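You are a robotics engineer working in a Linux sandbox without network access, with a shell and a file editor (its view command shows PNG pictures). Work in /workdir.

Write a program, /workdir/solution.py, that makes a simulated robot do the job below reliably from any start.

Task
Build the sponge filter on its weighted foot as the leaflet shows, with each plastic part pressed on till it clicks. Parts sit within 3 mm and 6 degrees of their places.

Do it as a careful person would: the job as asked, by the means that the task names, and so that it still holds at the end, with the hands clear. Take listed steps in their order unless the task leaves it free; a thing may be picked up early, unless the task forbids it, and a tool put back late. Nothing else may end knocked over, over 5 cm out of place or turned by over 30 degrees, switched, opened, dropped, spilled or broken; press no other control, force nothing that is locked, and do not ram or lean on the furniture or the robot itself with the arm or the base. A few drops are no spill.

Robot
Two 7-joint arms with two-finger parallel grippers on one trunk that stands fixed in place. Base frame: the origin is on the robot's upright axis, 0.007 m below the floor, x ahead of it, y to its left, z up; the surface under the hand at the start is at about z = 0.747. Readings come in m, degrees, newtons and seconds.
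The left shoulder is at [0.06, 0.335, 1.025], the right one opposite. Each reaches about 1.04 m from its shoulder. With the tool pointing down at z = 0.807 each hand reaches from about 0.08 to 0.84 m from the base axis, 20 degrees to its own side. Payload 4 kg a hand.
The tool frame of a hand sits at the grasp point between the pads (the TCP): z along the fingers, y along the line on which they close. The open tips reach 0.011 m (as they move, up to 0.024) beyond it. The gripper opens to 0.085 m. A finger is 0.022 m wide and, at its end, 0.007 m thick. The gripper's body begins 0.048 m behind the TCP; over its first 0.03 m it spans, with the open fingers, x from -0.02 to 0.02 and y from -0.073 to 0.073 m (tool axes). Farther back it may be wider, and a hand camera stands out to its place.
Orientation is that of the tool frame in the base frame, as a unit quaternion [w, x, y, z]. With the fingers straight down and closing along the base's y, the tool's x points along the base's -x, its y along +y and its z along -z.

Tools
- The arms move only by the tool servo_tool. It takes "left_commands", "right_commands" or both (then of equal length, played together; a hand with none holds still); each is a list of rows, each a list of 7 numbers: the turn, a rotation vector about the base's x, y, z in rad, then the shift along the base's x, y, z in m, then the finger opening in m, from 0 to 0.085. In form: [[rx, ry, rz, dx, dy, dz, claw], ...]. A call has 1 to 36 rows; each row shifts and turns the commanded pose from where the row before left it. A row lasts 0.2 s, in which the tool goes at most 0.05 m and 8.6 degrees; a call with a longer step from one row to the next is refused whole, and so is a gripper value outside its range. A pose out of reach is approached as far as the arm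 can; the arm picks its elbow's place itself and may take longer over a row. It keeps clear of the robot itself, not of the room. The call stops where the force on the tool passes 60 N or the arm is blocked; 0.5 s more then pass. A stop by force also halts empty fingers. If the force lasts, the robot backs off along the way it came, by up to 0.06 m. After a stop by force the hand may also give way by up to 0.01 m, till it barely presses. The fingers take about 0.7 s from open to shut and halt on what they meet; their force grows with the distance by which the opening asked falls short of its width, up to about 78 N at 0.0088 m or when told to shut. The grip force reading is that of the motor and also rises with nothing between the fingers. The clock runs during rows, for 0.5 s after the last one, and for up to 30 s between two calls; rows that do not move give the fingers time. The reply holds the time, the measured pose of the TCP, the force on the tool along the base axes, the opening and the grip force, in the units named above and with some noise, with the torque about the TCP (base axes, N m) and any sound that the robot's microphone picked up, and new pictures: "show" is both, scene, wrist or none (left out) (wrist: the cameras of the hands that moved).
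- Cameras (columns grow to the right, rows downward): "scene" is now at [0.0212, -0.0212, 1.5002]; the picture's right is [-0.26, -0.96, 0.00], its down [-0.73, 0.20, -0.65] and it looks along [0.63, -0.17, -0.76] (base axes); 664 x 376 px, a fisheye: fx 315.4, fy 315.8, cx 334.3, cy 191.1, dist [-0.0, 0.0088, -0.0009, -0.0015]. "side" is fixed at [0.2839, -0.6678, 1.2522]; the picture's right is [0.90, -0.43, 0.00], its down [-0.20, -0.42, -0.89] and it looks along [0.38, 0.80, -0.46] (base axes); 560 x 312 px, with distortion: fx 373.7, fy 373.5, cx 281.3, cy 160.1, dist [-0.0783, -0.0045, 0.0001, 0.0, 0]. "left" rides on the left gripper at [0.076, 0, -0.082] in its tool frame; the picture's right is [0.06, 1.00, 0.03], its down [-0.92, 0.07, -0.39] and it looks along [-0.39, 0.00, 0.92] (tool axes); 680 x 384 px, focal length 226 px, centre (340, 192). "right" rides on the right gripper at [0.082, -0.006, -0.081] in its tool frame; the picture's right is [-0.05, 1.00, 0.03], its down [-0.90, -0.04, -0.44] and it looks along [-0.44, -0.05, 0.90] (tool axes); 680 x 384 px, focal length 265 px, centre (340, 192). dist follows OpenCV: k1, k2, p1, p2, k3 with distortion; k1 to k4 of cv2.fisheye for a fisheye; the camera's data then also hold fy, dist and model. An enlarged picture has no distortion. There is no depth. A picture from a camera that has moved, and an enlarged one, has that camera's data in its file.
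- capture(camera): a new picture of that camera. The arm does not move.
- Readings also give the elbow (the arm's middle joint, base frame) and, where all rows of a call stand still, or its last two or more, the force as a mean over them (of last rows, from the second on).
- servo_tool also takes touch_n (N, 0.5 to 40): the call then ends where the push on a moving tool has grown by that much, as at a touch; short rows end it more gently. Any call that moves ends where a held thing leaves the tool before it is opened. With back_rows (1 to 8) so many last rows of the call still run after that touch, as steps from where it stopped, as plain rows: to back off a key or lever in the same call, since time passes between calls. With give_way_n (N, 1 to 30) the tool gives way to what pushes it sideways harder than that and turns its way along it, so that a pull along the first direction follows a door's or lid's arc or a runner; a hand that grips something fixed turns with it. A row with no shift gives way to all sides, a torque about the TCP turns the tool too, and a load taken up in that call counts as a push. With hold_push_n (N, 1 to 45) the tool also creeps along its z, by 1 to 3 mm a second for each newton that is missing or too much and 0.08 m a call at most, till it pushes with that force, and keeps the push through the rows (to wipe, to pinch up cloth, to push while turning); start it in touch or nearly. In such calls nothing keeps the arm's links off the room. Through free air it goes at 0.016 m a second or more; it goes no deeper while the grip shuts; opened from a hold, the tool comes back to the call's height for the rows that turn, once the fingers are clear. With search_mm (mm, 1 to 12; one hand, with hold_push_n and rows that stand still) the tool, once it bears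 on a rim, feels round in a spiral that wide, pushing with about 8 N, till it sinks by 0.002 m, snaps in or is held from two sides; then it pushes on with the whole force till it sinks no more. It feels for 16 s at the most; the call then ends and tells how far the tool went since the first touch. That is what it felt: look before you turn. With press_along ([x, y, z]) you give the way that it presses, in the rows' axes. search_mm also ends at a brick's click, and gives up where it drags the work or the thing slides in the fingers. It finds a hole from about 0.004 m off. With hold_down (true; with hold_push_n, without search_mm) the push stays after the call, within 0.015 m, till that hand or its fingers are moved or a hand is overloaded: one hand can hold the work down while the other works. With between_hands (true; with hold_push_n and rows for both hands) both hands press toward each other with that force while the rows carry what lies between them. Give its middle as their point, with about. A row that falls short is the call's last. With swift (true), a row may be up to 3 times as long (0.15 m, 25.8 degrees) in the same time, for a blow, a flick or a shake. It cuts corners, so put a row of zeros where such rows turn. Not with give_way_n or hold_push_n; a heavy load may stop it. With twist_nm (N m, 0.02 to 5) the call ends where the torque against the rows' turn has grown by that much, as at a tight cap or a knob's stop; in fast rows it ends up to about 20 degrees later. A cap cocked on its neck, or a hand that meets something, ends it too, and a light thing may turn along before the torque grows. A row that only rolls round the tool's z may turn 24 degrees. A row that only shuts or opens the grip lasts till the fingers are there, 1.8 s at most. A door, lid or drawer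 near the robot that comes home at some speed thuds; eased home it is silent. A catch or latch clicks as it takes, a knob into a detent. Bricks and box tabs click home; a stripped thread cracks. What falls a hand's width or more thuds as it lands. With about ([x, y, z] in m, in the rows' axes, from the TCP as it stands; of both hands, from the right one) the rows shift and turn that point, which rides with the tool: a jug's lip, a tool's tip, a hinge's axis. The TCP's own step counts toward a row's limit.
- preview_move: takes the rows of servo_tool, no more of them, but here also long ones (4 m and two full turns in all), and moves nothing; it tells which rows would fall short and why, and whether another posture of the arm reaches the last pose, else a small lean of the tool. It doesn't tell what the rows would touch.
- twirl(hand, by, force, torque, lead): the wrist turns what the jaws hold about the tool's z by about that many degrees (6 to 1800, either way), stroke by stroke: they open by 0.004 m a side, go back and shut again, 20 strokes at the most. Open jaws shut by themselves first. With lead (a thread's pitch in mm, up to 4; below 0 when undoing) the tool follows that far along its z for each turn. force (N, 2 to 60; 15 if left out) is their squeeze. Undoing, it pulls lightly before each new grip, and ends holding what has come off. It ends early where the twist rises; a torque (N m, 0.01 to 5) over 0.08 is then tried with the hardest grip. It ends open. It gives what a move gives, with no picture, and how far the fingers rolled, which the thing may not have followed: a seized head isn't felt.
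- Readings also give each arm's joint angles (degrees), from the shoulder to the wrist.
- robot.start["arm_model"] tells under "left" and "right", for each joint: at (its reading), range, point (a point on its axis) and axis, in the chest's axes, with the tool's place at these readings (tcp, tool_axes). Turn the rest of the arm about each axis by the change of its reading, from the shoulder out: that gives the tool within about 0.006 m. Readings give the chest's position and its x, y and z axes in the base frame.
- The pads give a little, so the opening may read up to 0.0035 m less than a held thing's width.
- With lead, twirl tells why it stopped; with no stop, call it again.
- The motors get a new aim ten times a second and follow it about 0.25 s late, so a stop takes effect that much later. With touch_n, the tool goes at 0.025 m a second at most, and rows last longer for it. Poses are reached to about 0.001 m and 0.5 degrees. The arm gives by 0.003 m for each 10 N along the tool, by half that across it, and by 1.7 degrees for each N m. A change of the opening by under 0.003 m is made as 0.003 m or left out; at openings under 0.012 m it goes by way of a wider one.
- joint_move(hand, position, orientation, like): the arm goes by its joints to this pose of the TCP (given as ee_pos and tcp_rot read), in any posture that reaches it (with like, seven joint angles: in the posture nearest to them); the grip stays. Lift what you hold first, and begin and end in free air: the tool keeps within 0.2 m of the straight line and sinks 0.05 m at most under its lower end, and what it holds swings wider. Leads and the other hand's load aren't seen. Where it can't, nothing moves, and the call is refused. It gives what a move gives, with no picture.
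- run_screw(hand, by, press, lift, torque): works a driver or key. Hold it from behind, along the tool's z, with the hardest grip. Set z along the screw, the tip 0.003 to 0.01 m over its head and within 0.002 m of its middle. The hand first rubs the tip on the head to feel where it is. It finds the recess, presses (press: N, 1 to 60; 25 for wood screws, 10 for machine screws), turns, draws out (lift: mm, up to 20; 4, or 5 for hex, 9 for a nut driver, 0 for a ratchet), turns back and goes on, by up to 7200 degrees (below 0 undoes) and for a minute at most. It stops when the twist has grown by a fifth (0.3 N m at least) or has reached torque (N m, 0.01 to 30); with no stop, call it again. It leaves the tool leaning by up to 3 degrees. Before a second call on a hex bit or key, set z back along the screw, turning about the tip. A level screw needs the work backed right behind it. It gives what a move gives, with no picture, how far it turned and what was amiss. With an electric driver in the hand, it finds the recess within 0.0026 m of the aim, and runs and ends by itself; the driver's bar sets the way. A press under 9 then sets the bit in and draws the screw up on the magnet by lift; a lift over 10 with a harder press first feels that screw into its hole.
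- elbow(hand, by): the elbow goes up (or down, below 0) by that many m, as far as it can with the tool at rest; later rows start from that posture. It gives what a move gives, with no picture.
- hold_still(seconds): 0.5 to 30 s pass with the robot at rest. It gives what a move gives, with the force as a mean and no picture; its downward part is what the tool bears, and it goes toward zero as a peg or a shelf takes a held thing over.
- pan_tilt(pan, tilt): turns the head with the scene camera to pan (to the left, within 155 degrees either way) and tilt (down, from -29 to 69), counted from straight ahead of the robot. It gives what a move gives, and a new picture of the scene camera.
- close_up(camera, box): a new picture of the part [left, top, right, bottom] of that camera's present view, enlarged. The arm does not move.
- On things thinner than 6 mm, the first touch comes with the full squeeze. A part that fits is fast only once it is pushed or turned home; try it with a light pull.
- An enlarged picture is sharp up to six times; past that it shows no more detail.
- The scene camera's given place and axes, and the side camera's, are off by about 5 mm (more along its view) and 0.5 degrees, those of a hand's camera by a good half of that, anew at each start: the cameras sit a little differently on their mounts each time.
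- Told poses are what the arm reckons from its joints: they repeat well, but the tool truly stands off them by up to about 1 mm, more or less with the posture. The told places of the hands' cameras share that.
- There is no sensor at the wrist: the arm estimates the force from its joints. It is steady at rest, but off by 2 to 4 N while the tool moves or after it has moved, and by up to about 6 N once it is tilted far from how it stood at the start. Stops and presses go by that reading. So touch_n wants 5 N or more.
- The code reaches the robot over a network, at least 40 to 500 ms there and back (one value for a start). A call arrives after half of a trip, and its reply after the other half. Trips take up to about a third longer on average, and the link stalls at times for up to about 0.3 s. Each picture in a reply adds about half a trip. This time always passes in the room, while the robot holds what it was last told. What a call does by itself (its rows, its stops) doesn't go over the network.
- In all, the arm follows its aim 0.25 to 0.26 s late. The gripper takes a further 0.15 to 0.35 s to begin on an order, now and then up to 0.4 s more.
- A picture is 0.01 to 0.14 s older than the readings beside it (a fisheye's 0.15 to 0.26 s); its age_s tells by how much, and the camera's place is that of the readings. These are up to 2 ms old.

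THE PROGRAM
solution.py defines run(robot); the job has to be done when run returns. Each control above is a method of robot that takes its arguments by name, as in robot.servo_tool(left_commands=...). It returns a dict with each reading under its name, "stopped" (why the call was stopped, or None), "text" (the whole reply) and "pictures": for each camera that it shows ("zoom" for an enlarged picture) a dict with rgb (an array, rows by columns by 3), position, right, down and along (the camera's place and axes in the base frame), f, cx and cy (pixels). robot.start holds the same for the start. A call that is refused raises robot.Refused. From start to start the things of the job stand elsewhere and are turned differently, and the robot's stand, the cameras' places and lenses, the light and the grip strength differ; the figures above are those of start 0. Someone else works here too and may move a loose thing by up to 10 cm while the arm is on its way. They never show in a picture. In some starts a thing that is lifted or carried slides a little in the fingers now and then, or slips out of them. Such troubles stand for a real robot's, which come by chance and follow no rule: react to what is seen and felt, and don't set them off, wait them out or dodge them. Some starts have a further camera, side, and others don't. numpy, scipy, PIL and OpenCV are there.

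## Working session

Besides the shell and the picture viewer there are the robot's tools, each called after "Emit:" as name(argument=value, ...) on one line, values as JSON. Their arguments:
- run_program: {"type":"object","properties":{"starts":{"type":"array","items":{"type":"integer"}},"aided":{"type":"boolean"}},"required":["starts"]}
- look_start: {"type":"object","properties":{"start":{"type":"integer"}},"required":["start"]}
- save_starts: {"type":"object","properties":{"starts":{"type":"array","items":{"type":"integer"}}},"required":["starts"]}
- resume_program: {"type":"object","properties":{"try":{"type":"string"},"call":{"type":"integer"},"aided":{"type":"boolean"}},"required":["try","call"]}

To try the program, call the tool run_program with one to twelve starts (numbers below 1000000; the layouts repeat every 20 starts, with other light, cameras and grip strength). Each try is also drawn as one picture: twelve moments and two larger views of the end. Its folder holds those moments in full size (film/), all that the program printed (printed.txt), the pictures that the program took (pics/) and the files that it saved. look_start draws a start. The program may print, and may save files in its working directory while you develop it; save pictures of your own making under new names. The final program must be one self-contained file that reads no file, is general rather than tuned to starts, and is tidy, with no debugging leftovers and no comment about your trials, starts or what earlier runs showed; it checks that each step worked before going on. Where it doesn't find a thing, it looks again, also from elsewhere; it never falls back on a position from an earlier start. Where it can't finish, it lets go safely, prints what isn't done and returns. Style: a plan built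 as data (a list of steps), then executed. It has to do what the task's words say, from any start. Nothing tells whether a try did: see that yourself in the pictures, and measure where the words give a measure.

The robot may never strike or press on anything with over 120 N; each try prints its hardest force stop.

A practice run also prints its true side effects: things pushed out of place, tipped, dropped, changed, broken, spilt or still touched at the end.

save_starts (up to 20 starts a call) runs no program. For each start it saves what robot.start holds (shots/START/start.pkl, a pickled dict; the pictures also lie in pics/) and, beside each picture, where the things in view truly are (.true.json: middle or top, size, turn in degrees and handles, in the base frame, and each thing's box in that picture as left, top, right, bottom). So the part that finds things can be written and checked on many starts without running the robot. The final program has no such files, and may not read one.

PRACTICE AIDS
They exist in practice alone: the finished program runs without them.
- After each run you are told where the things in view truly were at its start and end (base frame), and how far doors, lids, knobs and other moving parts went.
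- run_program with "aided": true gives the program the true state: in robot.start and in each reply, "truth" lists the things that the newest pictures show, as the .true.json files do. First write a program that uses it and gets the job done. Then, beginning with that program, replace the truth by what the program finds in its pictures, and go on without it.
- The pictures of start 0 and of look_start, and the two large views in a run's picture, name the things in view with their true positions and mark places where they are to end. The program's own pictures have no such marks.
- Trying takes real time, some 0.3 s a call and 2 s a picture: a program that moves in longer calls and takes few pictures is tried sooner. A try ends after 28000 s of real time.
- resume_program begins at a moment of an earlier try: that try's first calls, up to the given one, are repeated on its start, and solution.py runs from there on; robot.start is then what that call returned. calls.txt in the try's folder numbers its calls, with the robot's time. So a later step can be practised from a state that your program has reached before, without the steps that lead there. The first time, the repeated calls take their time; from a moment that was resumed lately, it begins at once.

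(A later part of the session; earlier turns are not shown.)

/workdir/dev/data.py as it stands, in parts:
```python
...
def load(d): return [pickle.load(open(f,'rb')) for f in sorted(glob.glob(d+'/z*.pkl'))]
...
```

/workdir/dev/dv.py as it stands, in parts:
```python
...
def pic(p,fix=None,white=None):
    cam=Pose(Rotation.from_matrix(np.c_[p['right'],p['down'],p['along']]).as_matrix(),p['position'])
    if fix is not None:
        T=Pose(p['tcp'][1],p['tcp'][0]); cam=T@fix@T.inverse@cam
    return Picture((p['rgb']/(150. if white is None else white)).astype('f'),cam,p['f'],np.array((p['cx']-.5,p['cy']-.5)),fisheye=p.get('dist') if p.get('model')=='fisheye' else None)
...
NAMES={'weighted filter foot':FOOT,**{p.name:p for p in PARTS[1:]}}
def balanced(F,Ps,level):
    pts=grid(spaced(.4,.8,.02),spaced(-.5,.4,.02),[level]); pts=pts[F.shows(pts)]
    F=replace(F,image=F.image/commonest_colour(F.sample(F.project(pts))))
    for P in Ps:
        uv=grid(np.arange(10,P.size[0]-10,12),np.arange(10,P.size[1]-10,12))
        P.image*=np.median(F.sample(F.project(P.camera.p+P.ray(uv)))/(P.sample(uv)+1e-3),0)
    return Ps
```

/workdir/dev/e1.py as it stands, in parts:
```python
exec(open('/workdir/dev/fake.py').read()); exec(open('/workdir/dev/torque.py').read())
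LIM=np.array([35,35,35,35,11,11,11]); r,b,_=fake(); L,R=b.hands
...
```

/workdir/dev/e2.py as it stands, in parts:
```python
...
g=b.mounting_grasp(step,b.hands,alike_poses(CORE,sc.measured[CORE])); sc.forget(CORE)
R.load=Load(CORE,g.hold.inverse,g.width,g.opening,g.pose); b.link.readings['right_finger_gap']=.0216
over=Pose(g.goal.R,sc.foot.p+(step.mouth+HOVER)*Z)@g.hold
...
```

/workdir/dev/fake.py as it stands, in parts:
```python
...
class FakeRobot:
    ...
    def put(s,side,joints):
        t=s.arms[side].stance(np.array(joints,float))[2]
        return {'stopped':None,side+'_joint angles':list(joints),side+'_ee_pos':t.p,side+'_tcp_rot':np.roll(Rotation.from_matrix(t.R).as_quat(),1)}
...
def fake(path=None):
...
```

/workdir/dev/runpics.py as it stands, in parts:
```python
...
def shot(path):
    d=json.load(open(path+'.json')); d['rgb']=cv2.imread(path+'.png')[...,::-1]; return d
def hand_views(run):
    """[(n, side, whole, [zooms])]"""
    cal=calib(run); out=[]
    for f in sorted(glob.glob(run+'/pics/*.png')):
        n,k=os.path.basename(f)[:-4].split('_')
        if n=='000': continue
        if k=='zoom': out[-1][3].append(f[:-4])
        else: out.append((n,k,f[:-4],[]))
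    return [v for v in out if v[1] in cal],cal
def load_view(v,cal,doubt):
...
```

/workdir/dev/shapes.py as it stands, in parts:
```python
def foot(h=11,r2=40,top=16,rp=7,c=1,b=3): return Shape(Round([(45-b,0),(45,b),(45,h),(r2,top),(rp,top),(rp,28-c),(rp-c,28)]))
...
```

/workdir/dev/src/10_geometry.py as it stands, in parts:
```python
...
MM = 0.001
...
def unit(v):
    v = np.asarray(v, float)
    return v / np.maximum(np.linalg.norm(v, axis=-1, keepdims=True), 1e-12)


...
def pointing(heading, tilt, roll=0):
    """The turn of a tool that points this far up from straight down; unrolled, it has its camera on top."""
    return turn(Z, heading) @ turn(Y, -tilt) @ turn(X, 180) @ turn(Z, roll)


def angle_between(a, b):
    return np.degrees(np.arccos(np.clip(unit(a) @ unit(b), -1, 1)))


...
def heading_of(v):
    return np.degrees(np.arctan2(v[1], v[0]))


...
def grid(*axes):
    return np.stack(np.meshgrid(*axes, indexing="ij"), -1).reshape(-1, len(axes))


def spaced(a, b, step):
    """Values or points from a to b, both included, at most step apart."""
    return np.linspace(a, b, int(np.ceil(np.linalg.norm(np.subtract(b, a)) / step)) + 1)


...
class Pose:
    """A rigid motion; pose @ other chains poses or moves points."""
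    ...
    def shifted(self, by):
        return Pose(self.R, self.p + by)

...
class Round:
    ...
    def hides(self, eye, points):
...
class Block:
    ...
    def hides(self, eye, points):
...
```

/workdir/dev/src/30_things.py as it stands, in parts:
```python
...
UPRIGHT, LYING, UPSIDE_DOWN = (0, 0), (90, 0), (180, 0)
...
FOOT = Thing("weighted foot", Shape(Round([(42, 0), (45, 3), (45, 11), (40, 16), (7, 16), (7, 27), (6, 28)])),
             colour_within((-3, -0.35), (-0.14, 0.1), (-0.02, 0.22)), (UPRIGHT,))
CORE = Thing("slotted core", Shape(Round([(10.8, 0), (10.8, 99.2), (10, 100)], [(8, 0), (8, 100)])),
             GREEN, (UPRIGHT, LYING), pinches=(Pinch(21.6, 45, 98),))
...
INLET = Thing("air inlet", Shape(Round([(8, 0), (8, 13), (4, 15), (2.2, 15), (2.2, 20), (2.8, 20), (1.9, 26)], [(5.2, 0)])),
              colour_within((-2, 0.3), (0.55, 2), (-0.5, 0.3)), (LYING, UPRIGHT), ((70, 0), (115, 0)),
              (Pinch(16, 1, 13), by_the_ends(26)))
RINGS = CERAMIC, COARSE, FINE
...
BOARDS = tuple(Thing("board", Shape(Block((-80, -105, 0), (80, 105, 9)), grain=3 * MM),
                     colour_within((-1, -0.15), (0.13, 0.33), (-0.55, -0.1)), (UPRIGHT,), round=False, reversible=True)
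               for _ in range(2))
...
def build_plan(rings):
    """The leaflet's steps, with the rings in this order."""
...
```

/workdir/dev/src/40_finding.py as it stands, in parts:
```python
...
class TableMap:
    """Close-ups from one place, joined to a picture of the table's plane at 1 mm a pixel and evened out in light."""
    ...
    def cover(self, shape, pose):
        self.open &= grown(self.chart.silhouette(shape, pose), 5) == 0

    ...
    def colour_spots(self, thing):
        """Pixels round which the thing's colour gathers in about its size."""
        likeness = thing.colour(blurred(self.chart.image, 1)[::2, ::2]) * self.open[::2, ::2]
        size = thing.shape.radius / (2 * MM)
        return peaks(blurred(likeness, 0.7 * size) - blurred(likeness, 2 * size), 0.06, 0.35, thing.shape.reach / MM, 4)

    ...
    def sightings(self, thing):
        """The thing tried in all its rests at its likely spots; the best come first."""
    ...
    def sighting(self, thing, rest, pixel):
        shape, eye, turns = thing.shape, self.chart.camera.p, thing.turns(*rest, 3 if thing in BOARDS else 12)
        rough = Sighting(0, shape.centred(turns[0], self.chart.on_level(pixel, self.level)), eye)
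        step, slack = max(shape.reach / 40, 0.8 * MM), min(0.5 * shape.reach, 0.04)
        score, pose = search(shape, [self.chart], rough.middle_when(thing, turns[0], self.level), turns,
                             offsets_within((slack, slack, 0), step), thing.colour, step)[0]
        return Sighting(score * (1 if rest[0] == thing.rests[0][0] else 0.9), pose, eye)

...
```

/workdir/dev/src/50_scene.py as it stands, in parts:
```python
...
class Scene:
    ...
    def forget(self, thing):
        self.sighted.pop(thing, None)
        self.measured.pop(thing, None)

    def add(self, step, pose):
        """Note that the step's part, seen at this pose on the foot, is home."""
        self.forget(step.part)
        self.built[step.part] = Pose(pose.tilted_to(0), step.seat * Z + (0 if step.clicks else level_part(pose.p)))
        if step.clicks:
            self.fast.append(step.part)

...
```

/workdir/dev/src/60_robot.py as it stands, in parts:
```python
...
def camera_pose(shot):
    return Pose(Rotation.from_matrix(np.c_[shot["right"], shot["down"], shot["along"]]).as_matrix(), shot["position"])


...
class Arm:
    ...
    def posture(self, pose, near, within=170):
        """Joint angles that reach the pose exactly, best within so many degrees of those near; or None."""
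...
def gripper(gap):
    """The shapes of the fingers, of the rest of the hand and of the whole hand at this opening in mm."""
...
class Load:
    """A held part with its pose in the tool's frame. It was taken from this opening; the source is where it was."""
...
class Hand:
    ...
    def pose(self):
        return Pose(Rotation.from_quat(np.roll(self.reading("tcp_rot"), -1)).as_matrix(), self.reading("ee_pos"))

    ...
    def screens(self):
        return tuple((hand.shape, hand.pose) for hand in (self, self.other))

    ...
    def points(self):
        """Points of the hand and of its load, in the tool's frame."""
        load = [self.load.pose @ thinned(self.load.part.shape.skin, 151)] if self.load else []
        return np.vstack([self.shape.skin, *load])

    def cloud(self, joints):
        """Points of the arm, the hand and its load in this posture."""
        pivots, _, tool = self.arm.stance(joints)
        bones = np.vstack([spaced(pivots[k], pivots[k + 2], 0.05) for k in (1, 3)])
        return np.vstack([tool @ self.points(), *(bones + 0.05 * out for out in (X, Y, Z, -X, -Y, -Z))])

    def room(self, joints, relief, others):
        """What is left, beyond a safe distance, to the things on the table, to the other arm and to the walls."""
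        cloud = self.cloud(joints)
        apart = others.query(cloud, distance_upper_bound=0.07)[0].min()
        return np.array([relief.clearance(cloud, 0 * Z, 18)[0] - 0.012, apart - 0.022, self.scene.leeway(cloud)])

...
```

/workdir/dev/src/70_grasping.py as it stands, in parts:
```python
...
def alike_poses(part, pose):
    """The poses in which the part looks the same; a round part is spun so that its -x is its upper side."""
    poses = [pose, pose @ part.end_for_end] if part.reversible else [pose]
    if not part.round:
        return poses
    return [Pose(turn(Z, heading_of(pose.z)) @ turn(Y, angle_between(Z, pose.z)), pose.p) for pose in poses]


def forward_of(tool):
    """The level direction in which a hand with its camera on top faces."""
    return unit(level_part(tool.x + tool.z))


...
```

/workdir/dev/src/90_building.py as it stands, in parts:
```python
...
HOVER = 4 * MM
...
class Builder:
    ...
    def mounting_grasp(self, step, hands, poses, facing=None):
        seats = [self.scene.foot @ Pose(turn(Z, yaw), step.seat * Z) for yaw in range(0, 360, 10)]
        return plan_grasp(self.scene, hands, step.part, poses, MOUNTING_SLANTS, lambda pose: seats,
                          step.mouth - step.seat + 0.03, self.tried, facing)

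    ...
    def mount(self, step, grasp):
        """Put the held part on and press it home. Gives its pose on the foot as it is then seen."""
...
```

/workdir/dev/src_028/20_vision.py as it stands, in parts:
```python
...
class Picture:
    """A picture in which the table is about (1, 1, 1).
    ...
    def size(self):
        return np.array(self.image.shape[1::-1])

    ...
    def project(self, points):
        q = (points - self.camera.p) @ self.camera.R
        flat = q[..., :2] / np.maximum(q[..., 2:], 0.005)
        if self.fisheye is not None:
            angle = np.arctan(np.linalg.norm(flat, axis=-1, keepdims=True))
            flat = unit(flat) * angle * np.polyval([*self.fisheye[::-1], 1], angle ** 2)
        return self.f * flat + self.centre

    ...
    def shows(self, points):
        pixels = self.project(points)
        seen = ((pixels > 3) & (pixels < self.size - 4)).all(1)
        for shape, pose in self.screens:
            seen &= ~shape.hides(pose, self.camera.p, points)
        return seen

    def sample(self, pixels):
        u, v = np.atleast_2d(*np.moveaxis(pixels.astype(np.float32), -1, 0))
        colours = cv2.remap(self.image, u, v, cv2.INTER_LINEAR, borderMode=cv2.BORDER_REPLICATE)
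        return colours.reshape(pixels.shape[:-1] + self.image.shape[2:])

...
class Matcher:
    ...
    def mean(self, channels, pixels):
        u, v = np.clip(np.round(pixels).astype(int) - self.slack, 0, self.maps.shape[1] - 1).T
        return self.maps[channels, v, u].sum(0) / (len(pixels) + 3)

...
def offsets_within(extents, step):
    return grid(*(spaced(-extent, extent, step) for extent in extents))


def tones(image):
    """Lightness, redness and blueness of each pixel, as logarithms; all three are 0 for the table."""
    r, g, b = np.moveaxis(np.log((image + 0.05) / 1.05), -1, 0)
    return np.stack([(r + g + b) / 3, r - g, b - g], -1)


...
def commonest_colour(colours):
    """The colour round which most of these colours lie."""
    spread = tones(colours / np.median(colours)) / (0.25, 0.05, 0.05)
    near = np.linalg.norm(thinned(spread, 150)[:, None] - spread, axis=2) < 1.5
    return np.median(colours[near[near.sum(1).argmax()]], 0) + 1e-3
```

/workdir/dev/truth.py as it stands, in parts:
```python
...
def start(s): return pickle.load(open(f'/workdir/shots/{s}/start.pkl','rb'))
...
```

```bash
cd /workdir && python3 - <<'E'
import re
s=open('dev/runpics.py').read()
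s=s.replace("for f in sorted(glob.glob(run+'/pics/*.png')):","for f in sorted(glob.glob(run+'/pics/*.png'),key=lambda f:int(os.path.basename(f).split('_')[0])):")
s=s.replace("def hand_views(run):","def hand_views(run,cams=('left','right')):").replace("if v[1] in cal],cal","if v[1] in cams],cal")
s+='''
def head_map(v,level):
    mk=lambda s:Picture(np.float32(s['rgb'])/150,camera_pose(s),s['f'],np.array([s['cx'],s['cy']])-.5,fisheye=s['dist'] if s.get('model')=='fisheye' else None,doubt=.0007)
    return TableMap(balanced(mk(shot(v[2])),[mk(shot(z)) for z in v[3]],level),level)
'''
open('dev/runpics.py','w').write(s)
E
cat > dev/e3.py <<'E'
exec(open('/workdir/dev/runpics.py').read())
run='runs/034_start50'
V,_=hand_views(run,('scene',)); print(len(V))
r,b,part=fake(run+'/d112_scene.pkl'); sc=b.scene
T=head_map(V[11],sc.level)
for s in sc.screens(): T.cover(*s)
print(T.colour_spots(INLET))
for s in T.sightings(INLET): print(s.score,s.pose.p/MM)
print(T.sighting(INLET,LYING,np.array([1122,555.])).score)
px=T.chart.image[548:564,1118:1134]; print(np.round(tones(px).reshape(-1,3).mean(0),2).tolist(),INLET.colour(px).mean())
print(np.round(tones(T.chart.image[290:300,350:360]).reshape(-1,3).mean(0),2).tolist())
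print({k.name:(v.p/MM) for k,v in sc.measured.items()},{k.name:v[0].pose.p/MM for k,v in sc.sighted.items()},sc.level,[p.p/MM for p in sc.pegs[0]])
E
OMP_NUM_THREADS=1 python3 dev/e3.py
```

```text
21
[array([245.7, 180.9]), array([164.4, 139. ]), array([215. , 124.7]), array([210.7, 173.7])]
0.4505229 [822.9 369.1 754. ]
0.3894297 [802.1 465.1 754. ]
0.3526559 [748.7 382.  754. ]
0.33949682 [726.4 294.5 754. ]
0.5154059
[-0.9100000262260437, 0.8899999856948853, -0.7900000214576721] 0.17143399
[-0.1899999976158142, 0.7099999785423279, -0.5899999737739563]
{'air inlet': array([ 527.9, -325.1,  758.5]), 'board': array([ 605.9, -306.8,  741.5])} {'air inlet': array([ 535.1, -326.7,  754. ]), 'board': array([616. , 159.5, 741.5])} 0.7415215369333367 [array([ 605.7, -307.1,  741.6]), array([ 605.1, -306.1,  740.8])]
```

```bash
cd /workdir && cat dev/data.py; ls dev; du -sh shots runs; df -h . | tail -1
```

```text
import glob,pickle,cv2,numpy as np
def load(d): return [pickle.load(open(f,'rb')) for f in sorted(glob.glob(d+'/z*.pkl'))]
RUNS=sorted(glob.glob('/workdir/runs/00[67]_*'),key=lambda s:int(s.split('start')[1]))
L
base.py
build.sh
col.pkl
data.py
debug.py
dv.py
e1.py
e2.py
e3.py
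ed.py
fake.py
fix.pkl
mont.py
pads.py
poses.pkl
probe.py
probe_head.py
runpics.py
shapes.py
snaps.py
src
src_028
src_old
torque.py
truth.py
truth.txt
tune.py
164M	shots
5.1G	runs
/dev/vda        252G  6.9G   75G   9% /
```

Emit:
save_starts(starts=[200,201,202,203,204,205,206,207,208,209,210,211,212,213,214,215,216,217,218,219])

```text
shots/200: start.pkl, pics/000_scene.true.json, pics/000_right.true.json, pics/000_left.true.json, pics/000_side.true.json
shots/201: start.pkl, pics/000_scene.true.json, pics/000_right.true.json, pics/000_left.true.json, pics/000_side.true.json
shots/202: start.pkl, pics/000_scene.true.json, pics/000_right.true.json, pics/000_left.true.json, pics/000_side.true.json
shots/203: start.pkl, pics/000_scene.true.json, pics/000_right.true.json, pics/000_left.true.json, pics/000_side.true.json
shots/204: start.pkl, pics/000_scene.true.json, pics/000_right.true.json, pics/000_left.true.json, pics/000_side.true.json
shots/205: start.pkl, pics/000_scene.true.json, pics/000_right.true.json, pics/000_left.true.json, pics/000_side.true.json
shots/206: start.pkl, pics/000_scene.true.json, pics/000_right.true.json, pics/000_left.true.json, pics/000_side.true.json
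shots/207: start.pkl, pics/000_scene.true.json, pics/000_right.true.json, pics/000_left.true.json, pics/000_side.true.json
shots/208: start.pkl, pics/000_scene.true.json, pics/000_right.true.json, pics/000_left.true.json, pics/000_side.true.json
shots/209: start.pkl, pics/000_scene.true.json, pics/000_right.true.json, pics/000_left.true.json, pics/000_side.true.json
shots/210: start.pkl, pics/000_scene.true.json, pics/000_right.true.json, pics/000_left.true.json, pics/000_side.true.json
shots/211: start.pkl, pics/000_scene.true.json, pics/000_right.true.json, pics/000_left.true.json, pics/000_side.true.json
shots/212: start.pkl, pics/000_scene.true.json, pics/000_right.true.json, pics/000_left.true.json, pics/000_side.true.json
shots/213: start.pkl, pics/000_scene.true.json, pics/000_right.true.json, pics/000_left.true.json, pics/000_side.true.json
shots/214: start.pkl, pics/000_scene.true.json, pics/000_right.true.json, pics/000_left.true.json, pics/000_side.true.json
shots/215: start.pkl, pics/000_scene.true.json, pics/000_right.true.json, pics/000_left.true.json, pics/000_side.true.json
shots/216: start.pkl, pics/000_scene.true.json, pics/000_right.true.json, pics/000_left.true.json, pics/000_side.true.json
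shots/217: start.pkl, pics/000_scene.true.json, pics/000_right.true.json, pics/000_left.true.json, pics/000_side.true.json
shots/218: start.pkl, pics/000_scene.true.json, pics/000_right.true.json, pics/000_left.true.json, pics/000_side.true.json
shots/219: start.pkl, pics/000_scene.true.json, pics/000_right.true.json, pics/000_left.true.json, pics/000_side.true.json
```

Emit:
save_starts(starts=[220,221,222,223,224,225,226,227,228,229,230,231,232,233,234,235,236,237,238,239])

```text
shots/220: start.pkl, pics/000_scene.true.json, pics/000_right.true.json, pics/000_left.true.json, pics/000_side.true.json
shots/221: start.pkl, pics/000_scene.true.json, pics/000_right.true.json, pics/000_left.true.json, pics/000_side.true.json
shots/222: start.pkl, pics/000_scene.true.json, pics/000_right.true.json, pics/000_left.true.json, pics/000_side.true.json
shots/223: start.pkl, pics/000_scene.true.json, pics/000_right.true.json, pics/000_left.true.json, pics/000_side.true.json
shots/224: start.pkl, pics/000_scene.true.json, pics/000_right.true.json, pics/000_left.true.json, pics/000_side.true.json
shots/225: start.pkl, pics/000_scene.true.json, pics/000_right.true.json, pics/000_left.true.json, pics/000_side.true.json
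shots/226: start.pkl, pics/000_scene.true.json, pics/000_right.true.json, pics/000_left.true.json, pics/000_side.true.json
shots/227: start.pkl, pics/000_scene.true.json, pics/000_right.true.json, pics/000_left.true.json, pics/000_side.true.json
shots/228: start.pkl, pics/000_scene.true.json, pics/000_right.true.json, pics/000_left.true.json, pics/000_side.true.json
shots/229: start.pkl, pics/000_scene.true.json, pics/000_right.true.json, pics/000_left.true.json, pics/000_side.true.json
shots/230: start.pkl, pics/000_scene.true.json, pics/000_right.true.json, pics/000_left.true.json, pics/000_side.true.json
shots/231: start.pkl, pics/000_scene.true.json, pics/000_right.true.json, pics/000_left.true.json, pics/000_side.true.json
shots/232: start.pkl, pics/000_scene.true.json, pics/000_right.true.json, pics/000_left.true.json, pics/000_side.true.json
shots/233: start.pkl, pics/000_scene.true.json, pics/000_right.true.json, pics/000_left.true.json, pics/000_side.true.json
shots/234: start.pkl, pics/000_scene.true.json, pics/000_right.true.json, pics/000_left.true.json, pics/000_side.true.json
shots/235: start.pkl, pics/000_scene.true.json, pics/000_right.true.json, pics/000_left.true.json, pics/000_side.true.json
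shots/236: start.pkl, pics/000_scene.true.json, pics/000_right.true.json, pics/000_left.true.json, pics/000_side.true.json
shots/237: start.pkl, pics/000_scene.true.json, pics/000_right.true.json, pics/000_left.true.json, pics/000_side.true.json
shots/238: start.pkl, pics/000_scene.true.json, pics/000_right.true.json, pics/000_left.true.json, pics/000_side.true.json
shots/239: start.pkl, pics/000_scene.true.json, pics/000_right.true.json, pics/000_left.true.json, pics/000_side.true.json
```

Emit:
save_starts(starts=[240,241,242,243,244,245,246,247,248,249,250,251,252,253,254,255,256,257,258,259])

```text
shots/240: start.pkl, pics/000_scene.true.json, pics/000_right.true.json, pics/000_left.true.json, pics/000_side.true.json
shots/241: start.pkl, pics/000_scene.true.json, pics/000_right.true.json, pics/000_left.true.json, pics/000_side.true.json
shots/242: start.pkl, pics/000_scene.true.json, pics/000_right.true.json, pics/000_left.true.json, pics/000_side.true.json
shots/243: start.pkl, pics/000_scene.true.json, pics/000_right.true.json, pics/000_left.true.json, pics/000_side.true.json
shots/244: start.pkl, pics/000_scene.true.json, pics/000_right.true.json, pics/000_left.true.json, pics/000_side.true.json
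shots/245: start.pkl, pics/000_scene.true.json, pics/000_right.true.json, pics/000_left.true.json, pics/000_side.true.json
shots/246: start.pkl, pics/000_scene.true.json, pics/000_right.true.json, pics/000_left.true.json, pics/000_side.true.json
shots/247: start.pkl, pics/000_scene.true.json, pics/000_right.true.json, pics/000_left.true.json, pics/000_side.true.json
shots/248: start.pkl, pics/000_scene.true.json, pics/000_right.true.json, pics/000_left.true.json, pics/000_side.true.json
shots/249: start.pkl, pics/000_scene.true.json, pics/000_right.true.json, pics/000_left.true.json, pics/000_side.true.json
shots/250: start.pkl, pics/000_scene.true.json, pics/000_right.true.json, pics/000_left.true.json, pics/000_side.true.json
shots/251: start.pkl, pics/000_scene.true.json, pics/000_right.true.json, pics/000_left.true.json, pics/000_side.true.json
shots/252: start.pkl, pics/000_scene.true.json, pics/000_right.true.json, pics/000_left.true.json, pics/000_side.true.json
shots/253: start.pkl, pics/000_scene.true.json, pics/000_right.true.json, pics/000_left.true.json, pics/000_side.true.json
shots/254: start.pkl, pics/000_scene.true.json, pics/000_right.true.json, pics/000_left.true.json, pics/000_side.true.json
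shots/255: start.pkl, pics/000_scene.true.json, pics/000_right.true.json, pics/000_left.true.json, pics/000_side.true.json
shots/256: start.pkl, pics/000_scene.true.json, pics/000_right.true.json, pics/000_left.true.json, pics/000_side.true.json
shots/257: start.pkl, pics/000_scene.true.json, pics/000_right.true.json, pics/000_left.true.json, pics/000_side.true.json
shots/258: start.pkl, pics/000_scene.true.json, pics/000_right.true.json, pics/000_left.true.json, pics/000_side.true.json
shots/259: start.pkl, pics/000_scene.true.json, pics/000_right.true.json, pics/000_left.true.json, pics/000_side.true.json
```

Emit:
save_starts(starts=[20,21,22,23,24,25,27,28,29,30,31,32,33,34,35,36,37,38,39,50])

```text
shots/20: start.pkl, pics/000_scene.true.json, pics/000_right.true.json, pics/000_left.true.json, pics/000_side.true.json
shots/21: start.pkl, pics/000_scene.true.json, pics/000_right.true.json, pics/000_left.true.json, pics/000_side.true.json
shots/22: start.pkl, pics/000_scene.true.json, pics/000_right.true.json, pics/000_left.true.json, pics/000_side.true.json
shots/23: start.pkl, pics/000_scene.true.json, pics/000_right.true.json, pics/000_left.true.json, pics/000_side.true.json
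shots/24: start.pkl, pics/000_scene.true.json, pics/000_right.true.json, pics/000_left.true.json, pics/000_side.true.json
shots/25: start.pkl, pics/000_scene.true.json, pics/000_right.true.json, pics/000_left.true.json, pics/000_side.true.json
shots/27: start.pkl, pics/000_scene.true.json, pics/000_right.true.json, pics/000_left.true.json, pics/000_side.true.json
shots/28: start.pkl, pics/000_scene.true.json, pics/000_right.true.json, pics/000_left.true.json, pics/000_side.true.json
shots/29: start.pkl, pics/000_scene.true.json, pics/000_right.true.json, pics/000_left.true.json, pics/000_side.true.json
shots/30: start.pkl, pics/000_scene.true.json, pics/000_right.true.json, pics/000_left.true.json, pics/000_side.true.json
shots/31: start.pkl, pics/000_scene.true.json, pics/000_right.true.json, pics/000_left.true.json, pics/000_side.true.json
shots/32: start.pkl, pics/000_scene.true.json, pics/000_right.true.json, pics/000_left.true.json, pics/000_side.true.json
shots/33: start.pkl, pics/000_scene.true.json, pics/000_right.true.json, pics/000_left.true.json, pics/000_side.true.json
shots/34: start.pkl, pics/000_scene.true.json, pics/000_right.true.json, pics/000_left.true.json, pics/000_side.true.json
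shots/35: start.pkl, pics/000_scene.true.json, pics/000_right.true.json, pics/000_left.true.json, pics/000_side.true.json
shots/36: start.pkl, pics/000_scene.true.json, pics/000_right.true.json, pics/000_left.true.json, pics/000_side.true.json
shots/37: start.pkl, pics/000_scene.true.json, pics/000_right.true.json, pics/000_left.true.json, pics/000_side.true.json
shots/38: start.pkl, pics/000_scene.true.json, pics/000_right.true.json, pics/000_left.true.json, pics/000_side.true.json
shots/39: start.pkl, pics/000_scene.true.json, pics/000_right.true.json, pics/000_left.true.json, pics/000_side.true.json
shots/50: start.pkl, pics/000_scene.true.json, pics/000_right.true.json, pics/000_left.true.json, pics/000_side.true.json
```

```bash
cd /workdir && python3 -c "
import json;d=json.load(open('shots/200/pics/000_right.true.json'));print(type(d)); print(str(d)[:900])"; ls shots | wc -l
```

```text
<class 'dict'>
{'time_s': 0.0, 'things': [{'name': 'weighted filter foot', 'centre': [0.699, 0.025, 0.761], 'size': [0.09, 0.09, 0.028], 'yaw': 95.0, 'tilt': 0, 'foot_top_z': [0.747, 0.775], 'box': [471, 206, 526, 253]}, {'name': 'ceramic ring', 'centre': [0.561, 0.247, 0.766], 'size': [0.057, 0.057, 0.02], 'yaw': -110.0, 'tilt': 0, 'foot_top_z': [0.756, 0.776], 'box': [641, 121, 680, 163]}, {'name': 'coarse sponge', 'centre': [0.662, 0.219, 0.774], 'size': [0.057, 0.057, 0.036], 'yaw': -134.0, 'tilt': 0, 'foot_top_z': [0.756, 0.792], 'box': [599, 185, 658, 227]}, {'name': 'fine sponge', 'centre': [0.729, 0.312, 0.77], 'size': [0.057, 0.057, 0.028], 'yaw': -41.0, 'tilt': 0, 'foot_top_z': [0.756, 0.784], 'box': [636, 214, 680, 251]}, {'name': 'air stone', 'centre': [0.606, -0.201, 0.771], 'size': [0.012, 0.012, 0.03], 'yaw': 71.0, 'tilt': 0, 'foot_top_z': [0.756, 0.786], 'box': [361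, 193, 372, 209]}, {'
121
```

```bash
cd /workdir && cat > dev/colstat.py <<'E'
exec(open('/workdir/dev/dv.py').read())
import json
N={**NAMES,'tube board':BOARDS[0],'sponge board':BOARDS[0]}
out={}; names=set()
for d in sorted(glob.glob('shots/*'),key=lambda s:int(s[6:])):
    S=pickle.load(open(d+'/start.pkl','rb'))
    for cam in('scene','left','right'):
        P=pic(S['pictures'][cam]); pts=grid(spaced(.4,.8,.02),spaced(-.4,.4,.02),[.74]); pts=pts[P.shows(pts)]
        white=commonest_colour(P.sample(P.project(pts))); P.image/=white
        out.setdefault('white',[]).append((int(d[6:]),cam,white))
        for t in json.load(open(d+'/pics/000_%s.true.json'%cam))['things']:
            names.add(t['name'])
            th=N.get(t['name']) or (BOARDS[0] if t['name'].endswith('board') else None)
            if not th: continue
            c=np.array(t['centre'])
            if not P.shows(c[None])[0]: continue
            if cam!='scene':
                T=Pose(Rotation.from_quat(np.roll(S[cam+'_tcp_rot'],-1)).as_matrix(),S[cam+'_ee_pos'])
                if gripper(85)[2].hides(T,P.camera.p,c+offsets_within((.03,.03,0),.015)).any(): continue
            else:
                hid=False
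                for h in('left','right'):
                    T=Pose(Rotation.from_quat(np.roll(S[h+'_tcp_rot'],-1)).as_matrix(),S[h+'_ee_pos'])
                    hid|=gripper(85)[2].hides(T,P.camera.p,c+offsets_within((.05,.05,0),.025)).any()
                if hid: continue
            l,tp,r,b=t['box']; w,h=r-l,b-tp
            if l<=0 or tp<=0 or r>=P.size[0] or b>=P.size[1]: continue
            k=.3 if th in RINGS or th is FOOT else .1
            px=grid(np.linspace(-k,k,9)*w,np.linspace(-k,k,9)*h)+((l+r)/2-.5,(tp+b)/2-.5)
            out.setdefault(th.name,[]).append((int(d[6:]),cam,np.median(tones(P.sample(px)),0),th.colour(P.sample(px)).mean(),np.median(P.sample(px),0)))
pickle.dump(out,open('dev/col2.pkl','wb')); print(names)
for k,v in out.items():
    for cams in(('scene',),('left','right')):
        w=[x for x in v if x[1] in cams]
        if not w: continue
        a=np.array([x[2] for x in w]); print('%-14s'%k,cams[0][:2],len(a),*np.percentile(a,(1,5,50,95,99),0).T, '' if k=='white' else 'bad %.2f'%np.mean([x[3]<.4 for x in w]))
E
OMP_NUM_THREADS=1 python3 dev/colstat.py
```

```text
Traceback (most recent call last):
  File "/workdir/dev/colstat.py", line 26, in <module>
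    l,tp,r,b=t['box']; w,h=r-l,b-tp
             ~^^^^^^^
KeyError: 'box'
```

```bash
cd /workdir && sed -i "s/if not th: continue/if not th or 'box' not in t: continue/" dev/colstat.py && OMP_NUM_THREADS=1 python3 dev/colstat.py
```

```text
{'slotted core', 'fine sponge', 'tube board', 'sponge filter leaflet', 'ceramic ring', 'air inlet', 'orange towel', 'weighted filter foot', 'air stone', 'coarse sponge', 'teal t-shirt', 'sponge board', 'sponge cap', 'lift tube', 'outlet spout'}
white          sc 121 [0.63 0.73 0.98 1.33 1.47] [0.6  0.68 0.91 1.27 1.39] [0.51 0.61 0.82 1.16 1.32] 
white          le 242 [0.59 0.67 0.92 1.25 1.36] [0.58 0.64 0.87 1.19 1.29] [0.5  0.54 0.76 1.05 1.19] 
weighted foot  sc 113 [-1.41 -1.29 -0.86 -0.48 -0.14] [-0.07 -0.06 -0.02  0.02  0.04] [-0.04 -0.01  0.06  0.11  0.13] bad 0.02
weighted foot  le 159 [-1.7  -1.48 -1.11 -0.5  -0.32] [-0.08 -0.06 -0.02  0.01  0.02] [-0.02  0.    0.05  0.11  0.15] bad 0.00
ceramic ring   sc 88 [-0.76 -0.56 -0.24  0.07  0.13] [-0.    0.01  0.06  0.1   0.12] [-0.22 -0.2  -0.13 -0.06 -0.03] bad 0.12
ceramic ring   le 170 [-0.87 -0.73 -0.21  0.12  0.21] [0.   0.02 0.06 0.11 0.13] [-0.24 -0.21 -0.13 -0.05 -0.03] bad 0.20
coarse sponge  sc 58 [-1.45 -1.35 -1.08 -0.76 -0.63] [-0.99 -0.92 -0.71 -0.49 -0.47] [0.43 0.49 0.63 0.71 0.78] bad 0.02
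coarse sponge  le 174 [-1.54 -1.39 -1.05 -0.71 -0.66] [-1.19 -0.99 -0.74 -0.56 -0.52] [0.46 0.51 0.64 0.78 0.84] bad 0.01
sponge cap     sc 118 [-1.52 -1.43 -1.18 -0.73 -0.57] [-0.9  -0.82 -0.62 -0.37 -0.25] [-0.62 -0.54 -0.33 -0.16 -0.09] bad 0.00
sponge cap     le 189 [-1.56 -1.46 -1.1  -0.75 -0.58] [-0.97 -0.9  -0.63 -0.44 -0.37] [-0.63 -0.56 -0.35 -0.19 -0.16] bad 0.00
lift tube      sc 105 [-0.78 -0.53 -0.24  0.15  0.38] [-0.45 -0.42 -0.32 -0.24 -0.2 ] [-0.34 -0.3  -0.2  -0.08 -0.03] bad 0.00
lift tube      le 153 [-0.64 -0.53 -0.25  0.21  0.46] [-0.49 -0.47 -0.37 -0.21 -0.17] [-0.35 -0.31 -0.2  -0.08 -0.02] bad 0.01
outlet spout   sc 108 [-1.54 -1.49 -1.11 -0.72 -0.44] [-0.08 -0.05 -0.01  0.04  0.07] [-0.08 -0.04  0.03  0.09  0.14] bad 0.03
outlet spout   le 205 [-2.07 -1.58 -1.14 -0.66 -0.43] [-0.07 -0.05 -0.02  0.03  0.06] [-0.08 -0.03  0.04  0.11  0.13] bad 0.01
board          sc 181 [-1.43 -0.93 -0.41 -0.1   0.03] [-0.3  -0.13  0.17  0.26  0.3 ] [-0.52 -0.42 -0.24 -0.13 -0.06] bad 0.11
board          le 327 [-1.57 -1.01 -0.46 -0.15 -0.  ] [-0.53 -0.14  0.17  0.27  0.31] [-0.54 -0.45 -0.26 -0.1   0.1 ] bad 0.09
air stone      le 188 [-1.25 -1.16 -0.77 -0.28 -0.13] [-0.67 -0.59 -0.45 -0.34 -0.3 ] [0.09 0.13 0.27 0.37 0.44] bad 0.02
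slotted core   sc 90 [-1.64 -1.55 -1.29 -0.96 -0.84] [-0.72 -0.67 -0.51 -0.35 -0.29] [-0.56 -0.52 -0.34 -0.23 -0.2 ] bad 0.00
slotted core   le 159 [-1.67 -1.58 -1.29 -0.94 -0.78] [-0.82 -0.73 -0.57 -0.42 -0.4 ] [-0.55 -0.51 -0.36 -0.25 -0.2 ] bad 0.00
air inlet      sc 2 [-0.71 -0.7  -0.58 -0.46 -0.45] [0.7  0.7  0.75 0.81 0.81] [-0.11 -0.1  -0.02  0.06  0.07] bad 0.00
air inlet      le 197 [-1.73 -1.4  -0.77 -0.24 -0.12] [0.39 0.52 0.92 1.28 1.46] [-1.11 -0.87 -0.09  0.25  0.31] bad 0.17
fine sponge    sc 71 [-2.26 -2.03 -1.58 -1.28 -1.25] [-0.04 -0.03  0.02  0.06  0.09] [-0.03 -0.01  0.06  0.11  0.12] bad 0.00
fine sponge    le 130 [-2.17 -2.04 -1.54 -1.21 -1.17] [-0.04 -0.02  0.01  0.06  0.07] [-0.02  0.    0.06  0.12  0.13] bad 0.00
```

```bash
cd /workdir && python3 - <<'E'
import pickle,numpy as np,cv2
o=pickle.load(open('dev/col2.pkl','rb'))
v=o['air inlet']; d={}
for s,c,t,l,rgb in v: d.setdefault(s,[]).append(t)
a=sorted(((np.mean(t,0),s) for s,t in d.items()),key=lambda x:x[0][2])
print(' '.join('%d:%.1f/%.1f'%(s,t[1],t[2]) for t,s in a))
E
```

```text
14:1.1/-1.5 211:0.9/-1.1 6:1.5/-1.0 30:0.9/-1.0 50:1.0/-0.8 106:1.2/-0.8 207:0.7/-0.8 231:0.9/-0.8 234:1.0/-0.8 245:1.0/-0.7 23:1.1/-0.6 117:1.0/-0.5 230:1.0/-0.5 210:1.1/-0.5 19:0.7/-0.5 216:0.8/-0.5 2:1.2/-0.5 31:1.1/-0.5 38:1.0/-0.5 239:0.6/-0.4 213:1.1/-0.4 247:0.9/-0.4 33:1.0/-0.4 254:1.2/-0.4 9:1.0/-0.4 214:0.9/-0.4 11:0.9/-0.4 116:0.7/-0.4 105:0.9/-0.3 236:0.8/-0.3 238:0.9/-0.3 249:1.1/-0.3 4:0.6/-0.3 237:0.8/-0.3 251:0.8/-0.3 13:1.0/-0.3 227:0.7/-0.3 229:0.8/-0.3 3:1.0/-0.2 5:0.9/-0.2 115:0.8/-0.2 232:1.2/-0.2 209:0.9/-0.2 12:0.6/-0.2 109:1.0/-0.2 17:0.8/-0.2 29:0.9/-0.2 246:1.2/-0.2 100:0.8/-0.1 228:0.6/-0.1 248:0.4/-0.1 35:0.5/-0.1 111:0.9/-0.1 250:1.2/-0.1 220:0.7/-0.1 222:1.1/-0.1 110:1.0/-0.1 252:0.8/-0.1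 244:0.8/-0.1 0:0.8/-0.1 25:1.0/-0.1 204:0.6/-0.1 202:0.9/-0.1 217:0.7/-0.1 223:1.0/-0.1 200:0.9/-0.1 15:0.6/-0.1 24:0.8/-0.0 226:1.1/-0.0 205:1.2/-0.0 233:0.8/-0.0 22:1.1/0.0 255:0.5/0.0 112:1.1/0.0 20:1.1/0.0 18:1.3/0.0 36:0.8/0.0 224:0.9/0.0 28:0.4/0.0 8:0.4/0.0 16:0.9/0.0 219:0.7/0.1 104:0.7/0.1 225:0.9/0.1 7:1.0/0.1 37:0.8/0.1 258:1.1/0.1 256:1.0/0.1 240:1.1/0.1 21:0.7/0.1 242:0.9/0.1 203:1.1/0.1 107:0.8/0.1 39:0.9/0.1 257:1.0/0.1 118:1.0/0.1 27:0.9/0.1 206:0.9/0.1 108:0.6/0.1 218:1.1/0.2 243:1.2/0.2 102:1.1/0.2 113:1.3/0.2 215:0.7/0.2 26:1.0/0.2 259:0.9/0.2 114:1.1/0.2 32:1.2/0.3 208:1.0/0.3 235:0.9/0.3 10:1.4/0.3 201:0.9/0.3 34:1.2/0.3 119:1.3/0.4
```

```bash
cd /workdir && cat > dev/e4.py <<'E'
exec(open('/workdir/dev/fake.py').read())
for run,jr,jl in(('034_start39',[13,54,-6,113,35,-61,-4],[-21,61,0,112,88,-75,-7]),('034_start36',[36,60,-6,105,6,-59,3],[-27,68,5,91,102,-84,-20])):
    r,b,part=fake('runs/%s/d006_scene.pkl'%run); L,R=b.hands; sc=b.scene
    step=build_plan(RINGS)[0]
    print({k.name:(v[0].pose.p/MM) for k,v in sc.sighted.items()},sc.foot.p,sc.leaflet.p)
    g=b.mounting_grasp(step,b.hands,alike_poses(CORE,sc.measured[CORE])); sc.forget(CORE)
    R.load=Load(CORE,g.hold.inverse,g.width,g.opening,g.pose); b.link.readings['right_finger_gap']=.0216
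    b.link.readings.update(r.put('right',jr)); b.link.readings.update(r.put('left',jl))
    tool=Pose(g.goal.R,sc.foot.p+(step.mouth+HOVER)*Z)@g.hold
    way=[tool.shifted(h*Z)@R.points() for h in(step.seat-step.mouth,0,.05)]
    relief,others=sc.relief(),KDTree(np.vstack([R.cloud(R.joints),*way]))
    point=sc.foot.p+step.mouth*Z; heading=heading_of(forward_of(tool))-115; unlike=(L.pose@L.mount).p; self=L
    print('heading',heading,'now',heading_of(point-unlike),90-angle_between(unlike-point,Z))
    for steeper in(-10,0,10,20,30,40):
      for farther in(0,.06,.16):
        row=''
        for swing in range(-70,91,10):
            Rr=pointing(heading+swing,110-25-steeper); eye=point-Rr@unit(self.mount.z-.08*self.mount.y)*(.24+farther); pose=Pose(Rr,eye-Rr@self.mount.p)
            j=self.arm.posture(pose,self.joints)
            c='x' if j is None else ''.join(k for k,ok in zip('TOW',self.room(j,relief,others)>(0,.02,0)) if not ok) or '+'
            row+='%4s'%(c+('' if angle_between(eye-point,unlike-point)>36 else '.'))
        print('%3d %.2f'%(25+steeper,farther),row)
E
OMP_NUM_THREADS=1 python3 dev/e4.py
```

```text
{'coarse sponge': array([647.4, 214.4, 746.6]), 'fine sponge': array([551.3, 236. , 746.6]), 'ceramic ring': array([566.1, 338. , 746.6]), 'slotted core': array([ 718.9, -140.6,  746.6]), 'sponge cap': array([599.4, -61.8, 746.6]), 'outlet spout': array([ 625.1, -246.6,  760.1]), 'lift tube': array([ 696.3, -109.1,  756.6]), 'air stone': array([ 531.6, -190.8,  746.6]), 'air inlet': array([ 648.4, -166.3,  754.6]), 'board': array([645.8, 260. , 742.1])} [0.6 0.  0.7] [0.8 0.  0.7]
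heading -65.0 now -63.53621606650689 33.10998329355182
 15 0.00    x   x   x   x  T.  T.  T.  T.  T.  T.  T.   x   x   x   x   x   x
 15 0.06    x   x   x   x  x.  T.  T.  T.  T.  T.  T.   x   x   x   x   x   x
 15 0.16    x   x   x   x  x.  T.  T.  T.  T.  T.  T.   x   x   x   x   x   x
 25 0.00    x   x   x   x  T.  T.  T.  T.  T.  T.  T.  x.   x   x   x   x   x
 25 0.06    x   x   x   x  T.  T.  T.  T.  T.  T.  x.  x.   x   x   x   x   x
 25 0.16    x   x   x   x  T.  +.  +.  +.  +.  x.  x.  x.   x   x   x   x   x
 35 0.00    x   x   x  x.  T.  T.  T.  T.  T.  T.  x.  x.   x   x   x   x   x
 35 0.06    x   x   x  x.  +.  +.  +.  +.  +.  x.  x.  x.   x   x   x   x   x
 35 0.16    x   x   x  x.  +.  +.  +.  +.  +.  x.  x.  x.   x   x   x   x   x
 45 0.00    x   x   x  +.  +.  +.  +.  +.  +.  +.  x.  x.   x   x   x   x   O
 45 0.06    x   x   x  +.  +.  +.  +.  +.  +.  x.  x.  x.   x   x   x   x   x
 45 0.16    x   x   x  x.  +.  +.  +.  +.  +.  x.  x.  x.   x   x   x   x   x
 55 0.00    x   x   x  +.  +.  +.  +.  +.  +.  +.  O.  O.   O   O   O   O   O
 55 0.06    x   x   x  +.  +.  +.  +.  +.  +.  +.  x.  x.   +   x   x   O   O
 55 0.16    x   x   x  x.  +.  +.  +.  +.  +.  +.  x.  x.   x   x   x   x   x
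 65 0.00    x   x   x   +  +.  +.  +.  +.  O.  O.  O.   O   O   O   O   O   O
 65 0.06    x   x   x   +  +.  +.  +.  +.  +.  +.  +.   O   O   O   O   O   O
 65 0.16    x   x   x   x  +.  +.  +.  +.  +.  +.  +.   +   +   +   O   O   O
{'coarse sponge': array([733.2, 275. , 735.4]), 'fine sponge': array([675.2, 450.5, 735.4]), 'ceramic ring': array([594.4, 320.1, 735.4]), 'slotted core': array([808.2, -34.2, 735.4]), 'sponge cap': array([661.1,  -2.4, 735.4]), 'outlet spout': array([ 593. , -164.5,  748.8]), 'lift tube': array([ 703.5, -103. ,  745.4]), 'air stone': array([746.6,  36.1, 735.4]), 'air inlet': array([ 662.6, -172.6,  743.4]), 'board': array([629.8, 368.7, 730.9])} [0.6 0.2 0.7] [0.8 0.2 0.7]
heading -70.0 now -74.52824935371869 38.51844283302593
 15 0.00    x   x   x   x  x.  T.  T.  T.  T.  T.   T   T   T   x   x   x   x
 15 0.06    x   x   x   x  x.  x.  T.  T.  T.  T.   T   T   T   x   x   x   x
 15 0.16    x   x   x   x  x.  x.  T.  T.  T.  T.   T   T   x   x   x   x   x
 25 0.00    x   x   x  x.  x.  T.  T.  T.  T.  T.  T.   T   x   x   x   x   x
 25 0.06    x   x   x  x.  x.  T.  T.  T.  T.  +.  +.   x   x   x   x   x   x
 25 0.16    x   x   x  x.  x.  x.  T.  +.  +.  +.  +.   x   x   x   x   x   x
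 35 0.00    x   x   x  x.  T.  T.  +.  +.  +.  +.  +.   x   x   x   x   x   x
 35 0.06    x   x   x  x.  x.  +.  +.  +.  +.  +.  x.   x   x   x   x   x   x
 35 0.16    x   x   x  x.  x.  +.  +.  +.  +.  +.  x.   x   x   x   x   x   x
 45 0.00    x   x  x.  x.  +.  +.  +.  +.  +.  +.  +.  x.   x   x   x   x   x
 45 0.06    x   x  x.  x.  +.  +.  +.  +.  +.  +.  x.  x.   x   x   x   x   x
 45 0.16    x   x  x.  x.  x.  +.  +.  +.  +.  +.  x.  x.   x   x   x   x   x
 55 0.00    x   x  x.  +.  +.  +.  +.  +.  +.  O.  O.  x.   x   x   x   O   O
 55 0.06    x   x  x.  x.  +.  +.  +.  +.  +.  +.  x.  x.   x   x   x   x   x
 55 0.16    x   x  x.  x.  x.  +.  +.  +.  +.  +.  +.  x.   x   x   x   x   x
 65 0.00    x   x   x  +.  +.  +.  +.  +.  O.  O.  O.   O   x   x   O   O   O
 65 0.06    x   x   x  +.  +.  +.  +.  +.  +.  +.  +.   O   x   x   O   O   O
 65 0.16    x   x   x  x.  +.  +.  +.  +.  +.  +.  +.   +   +   x   x   x   O
```

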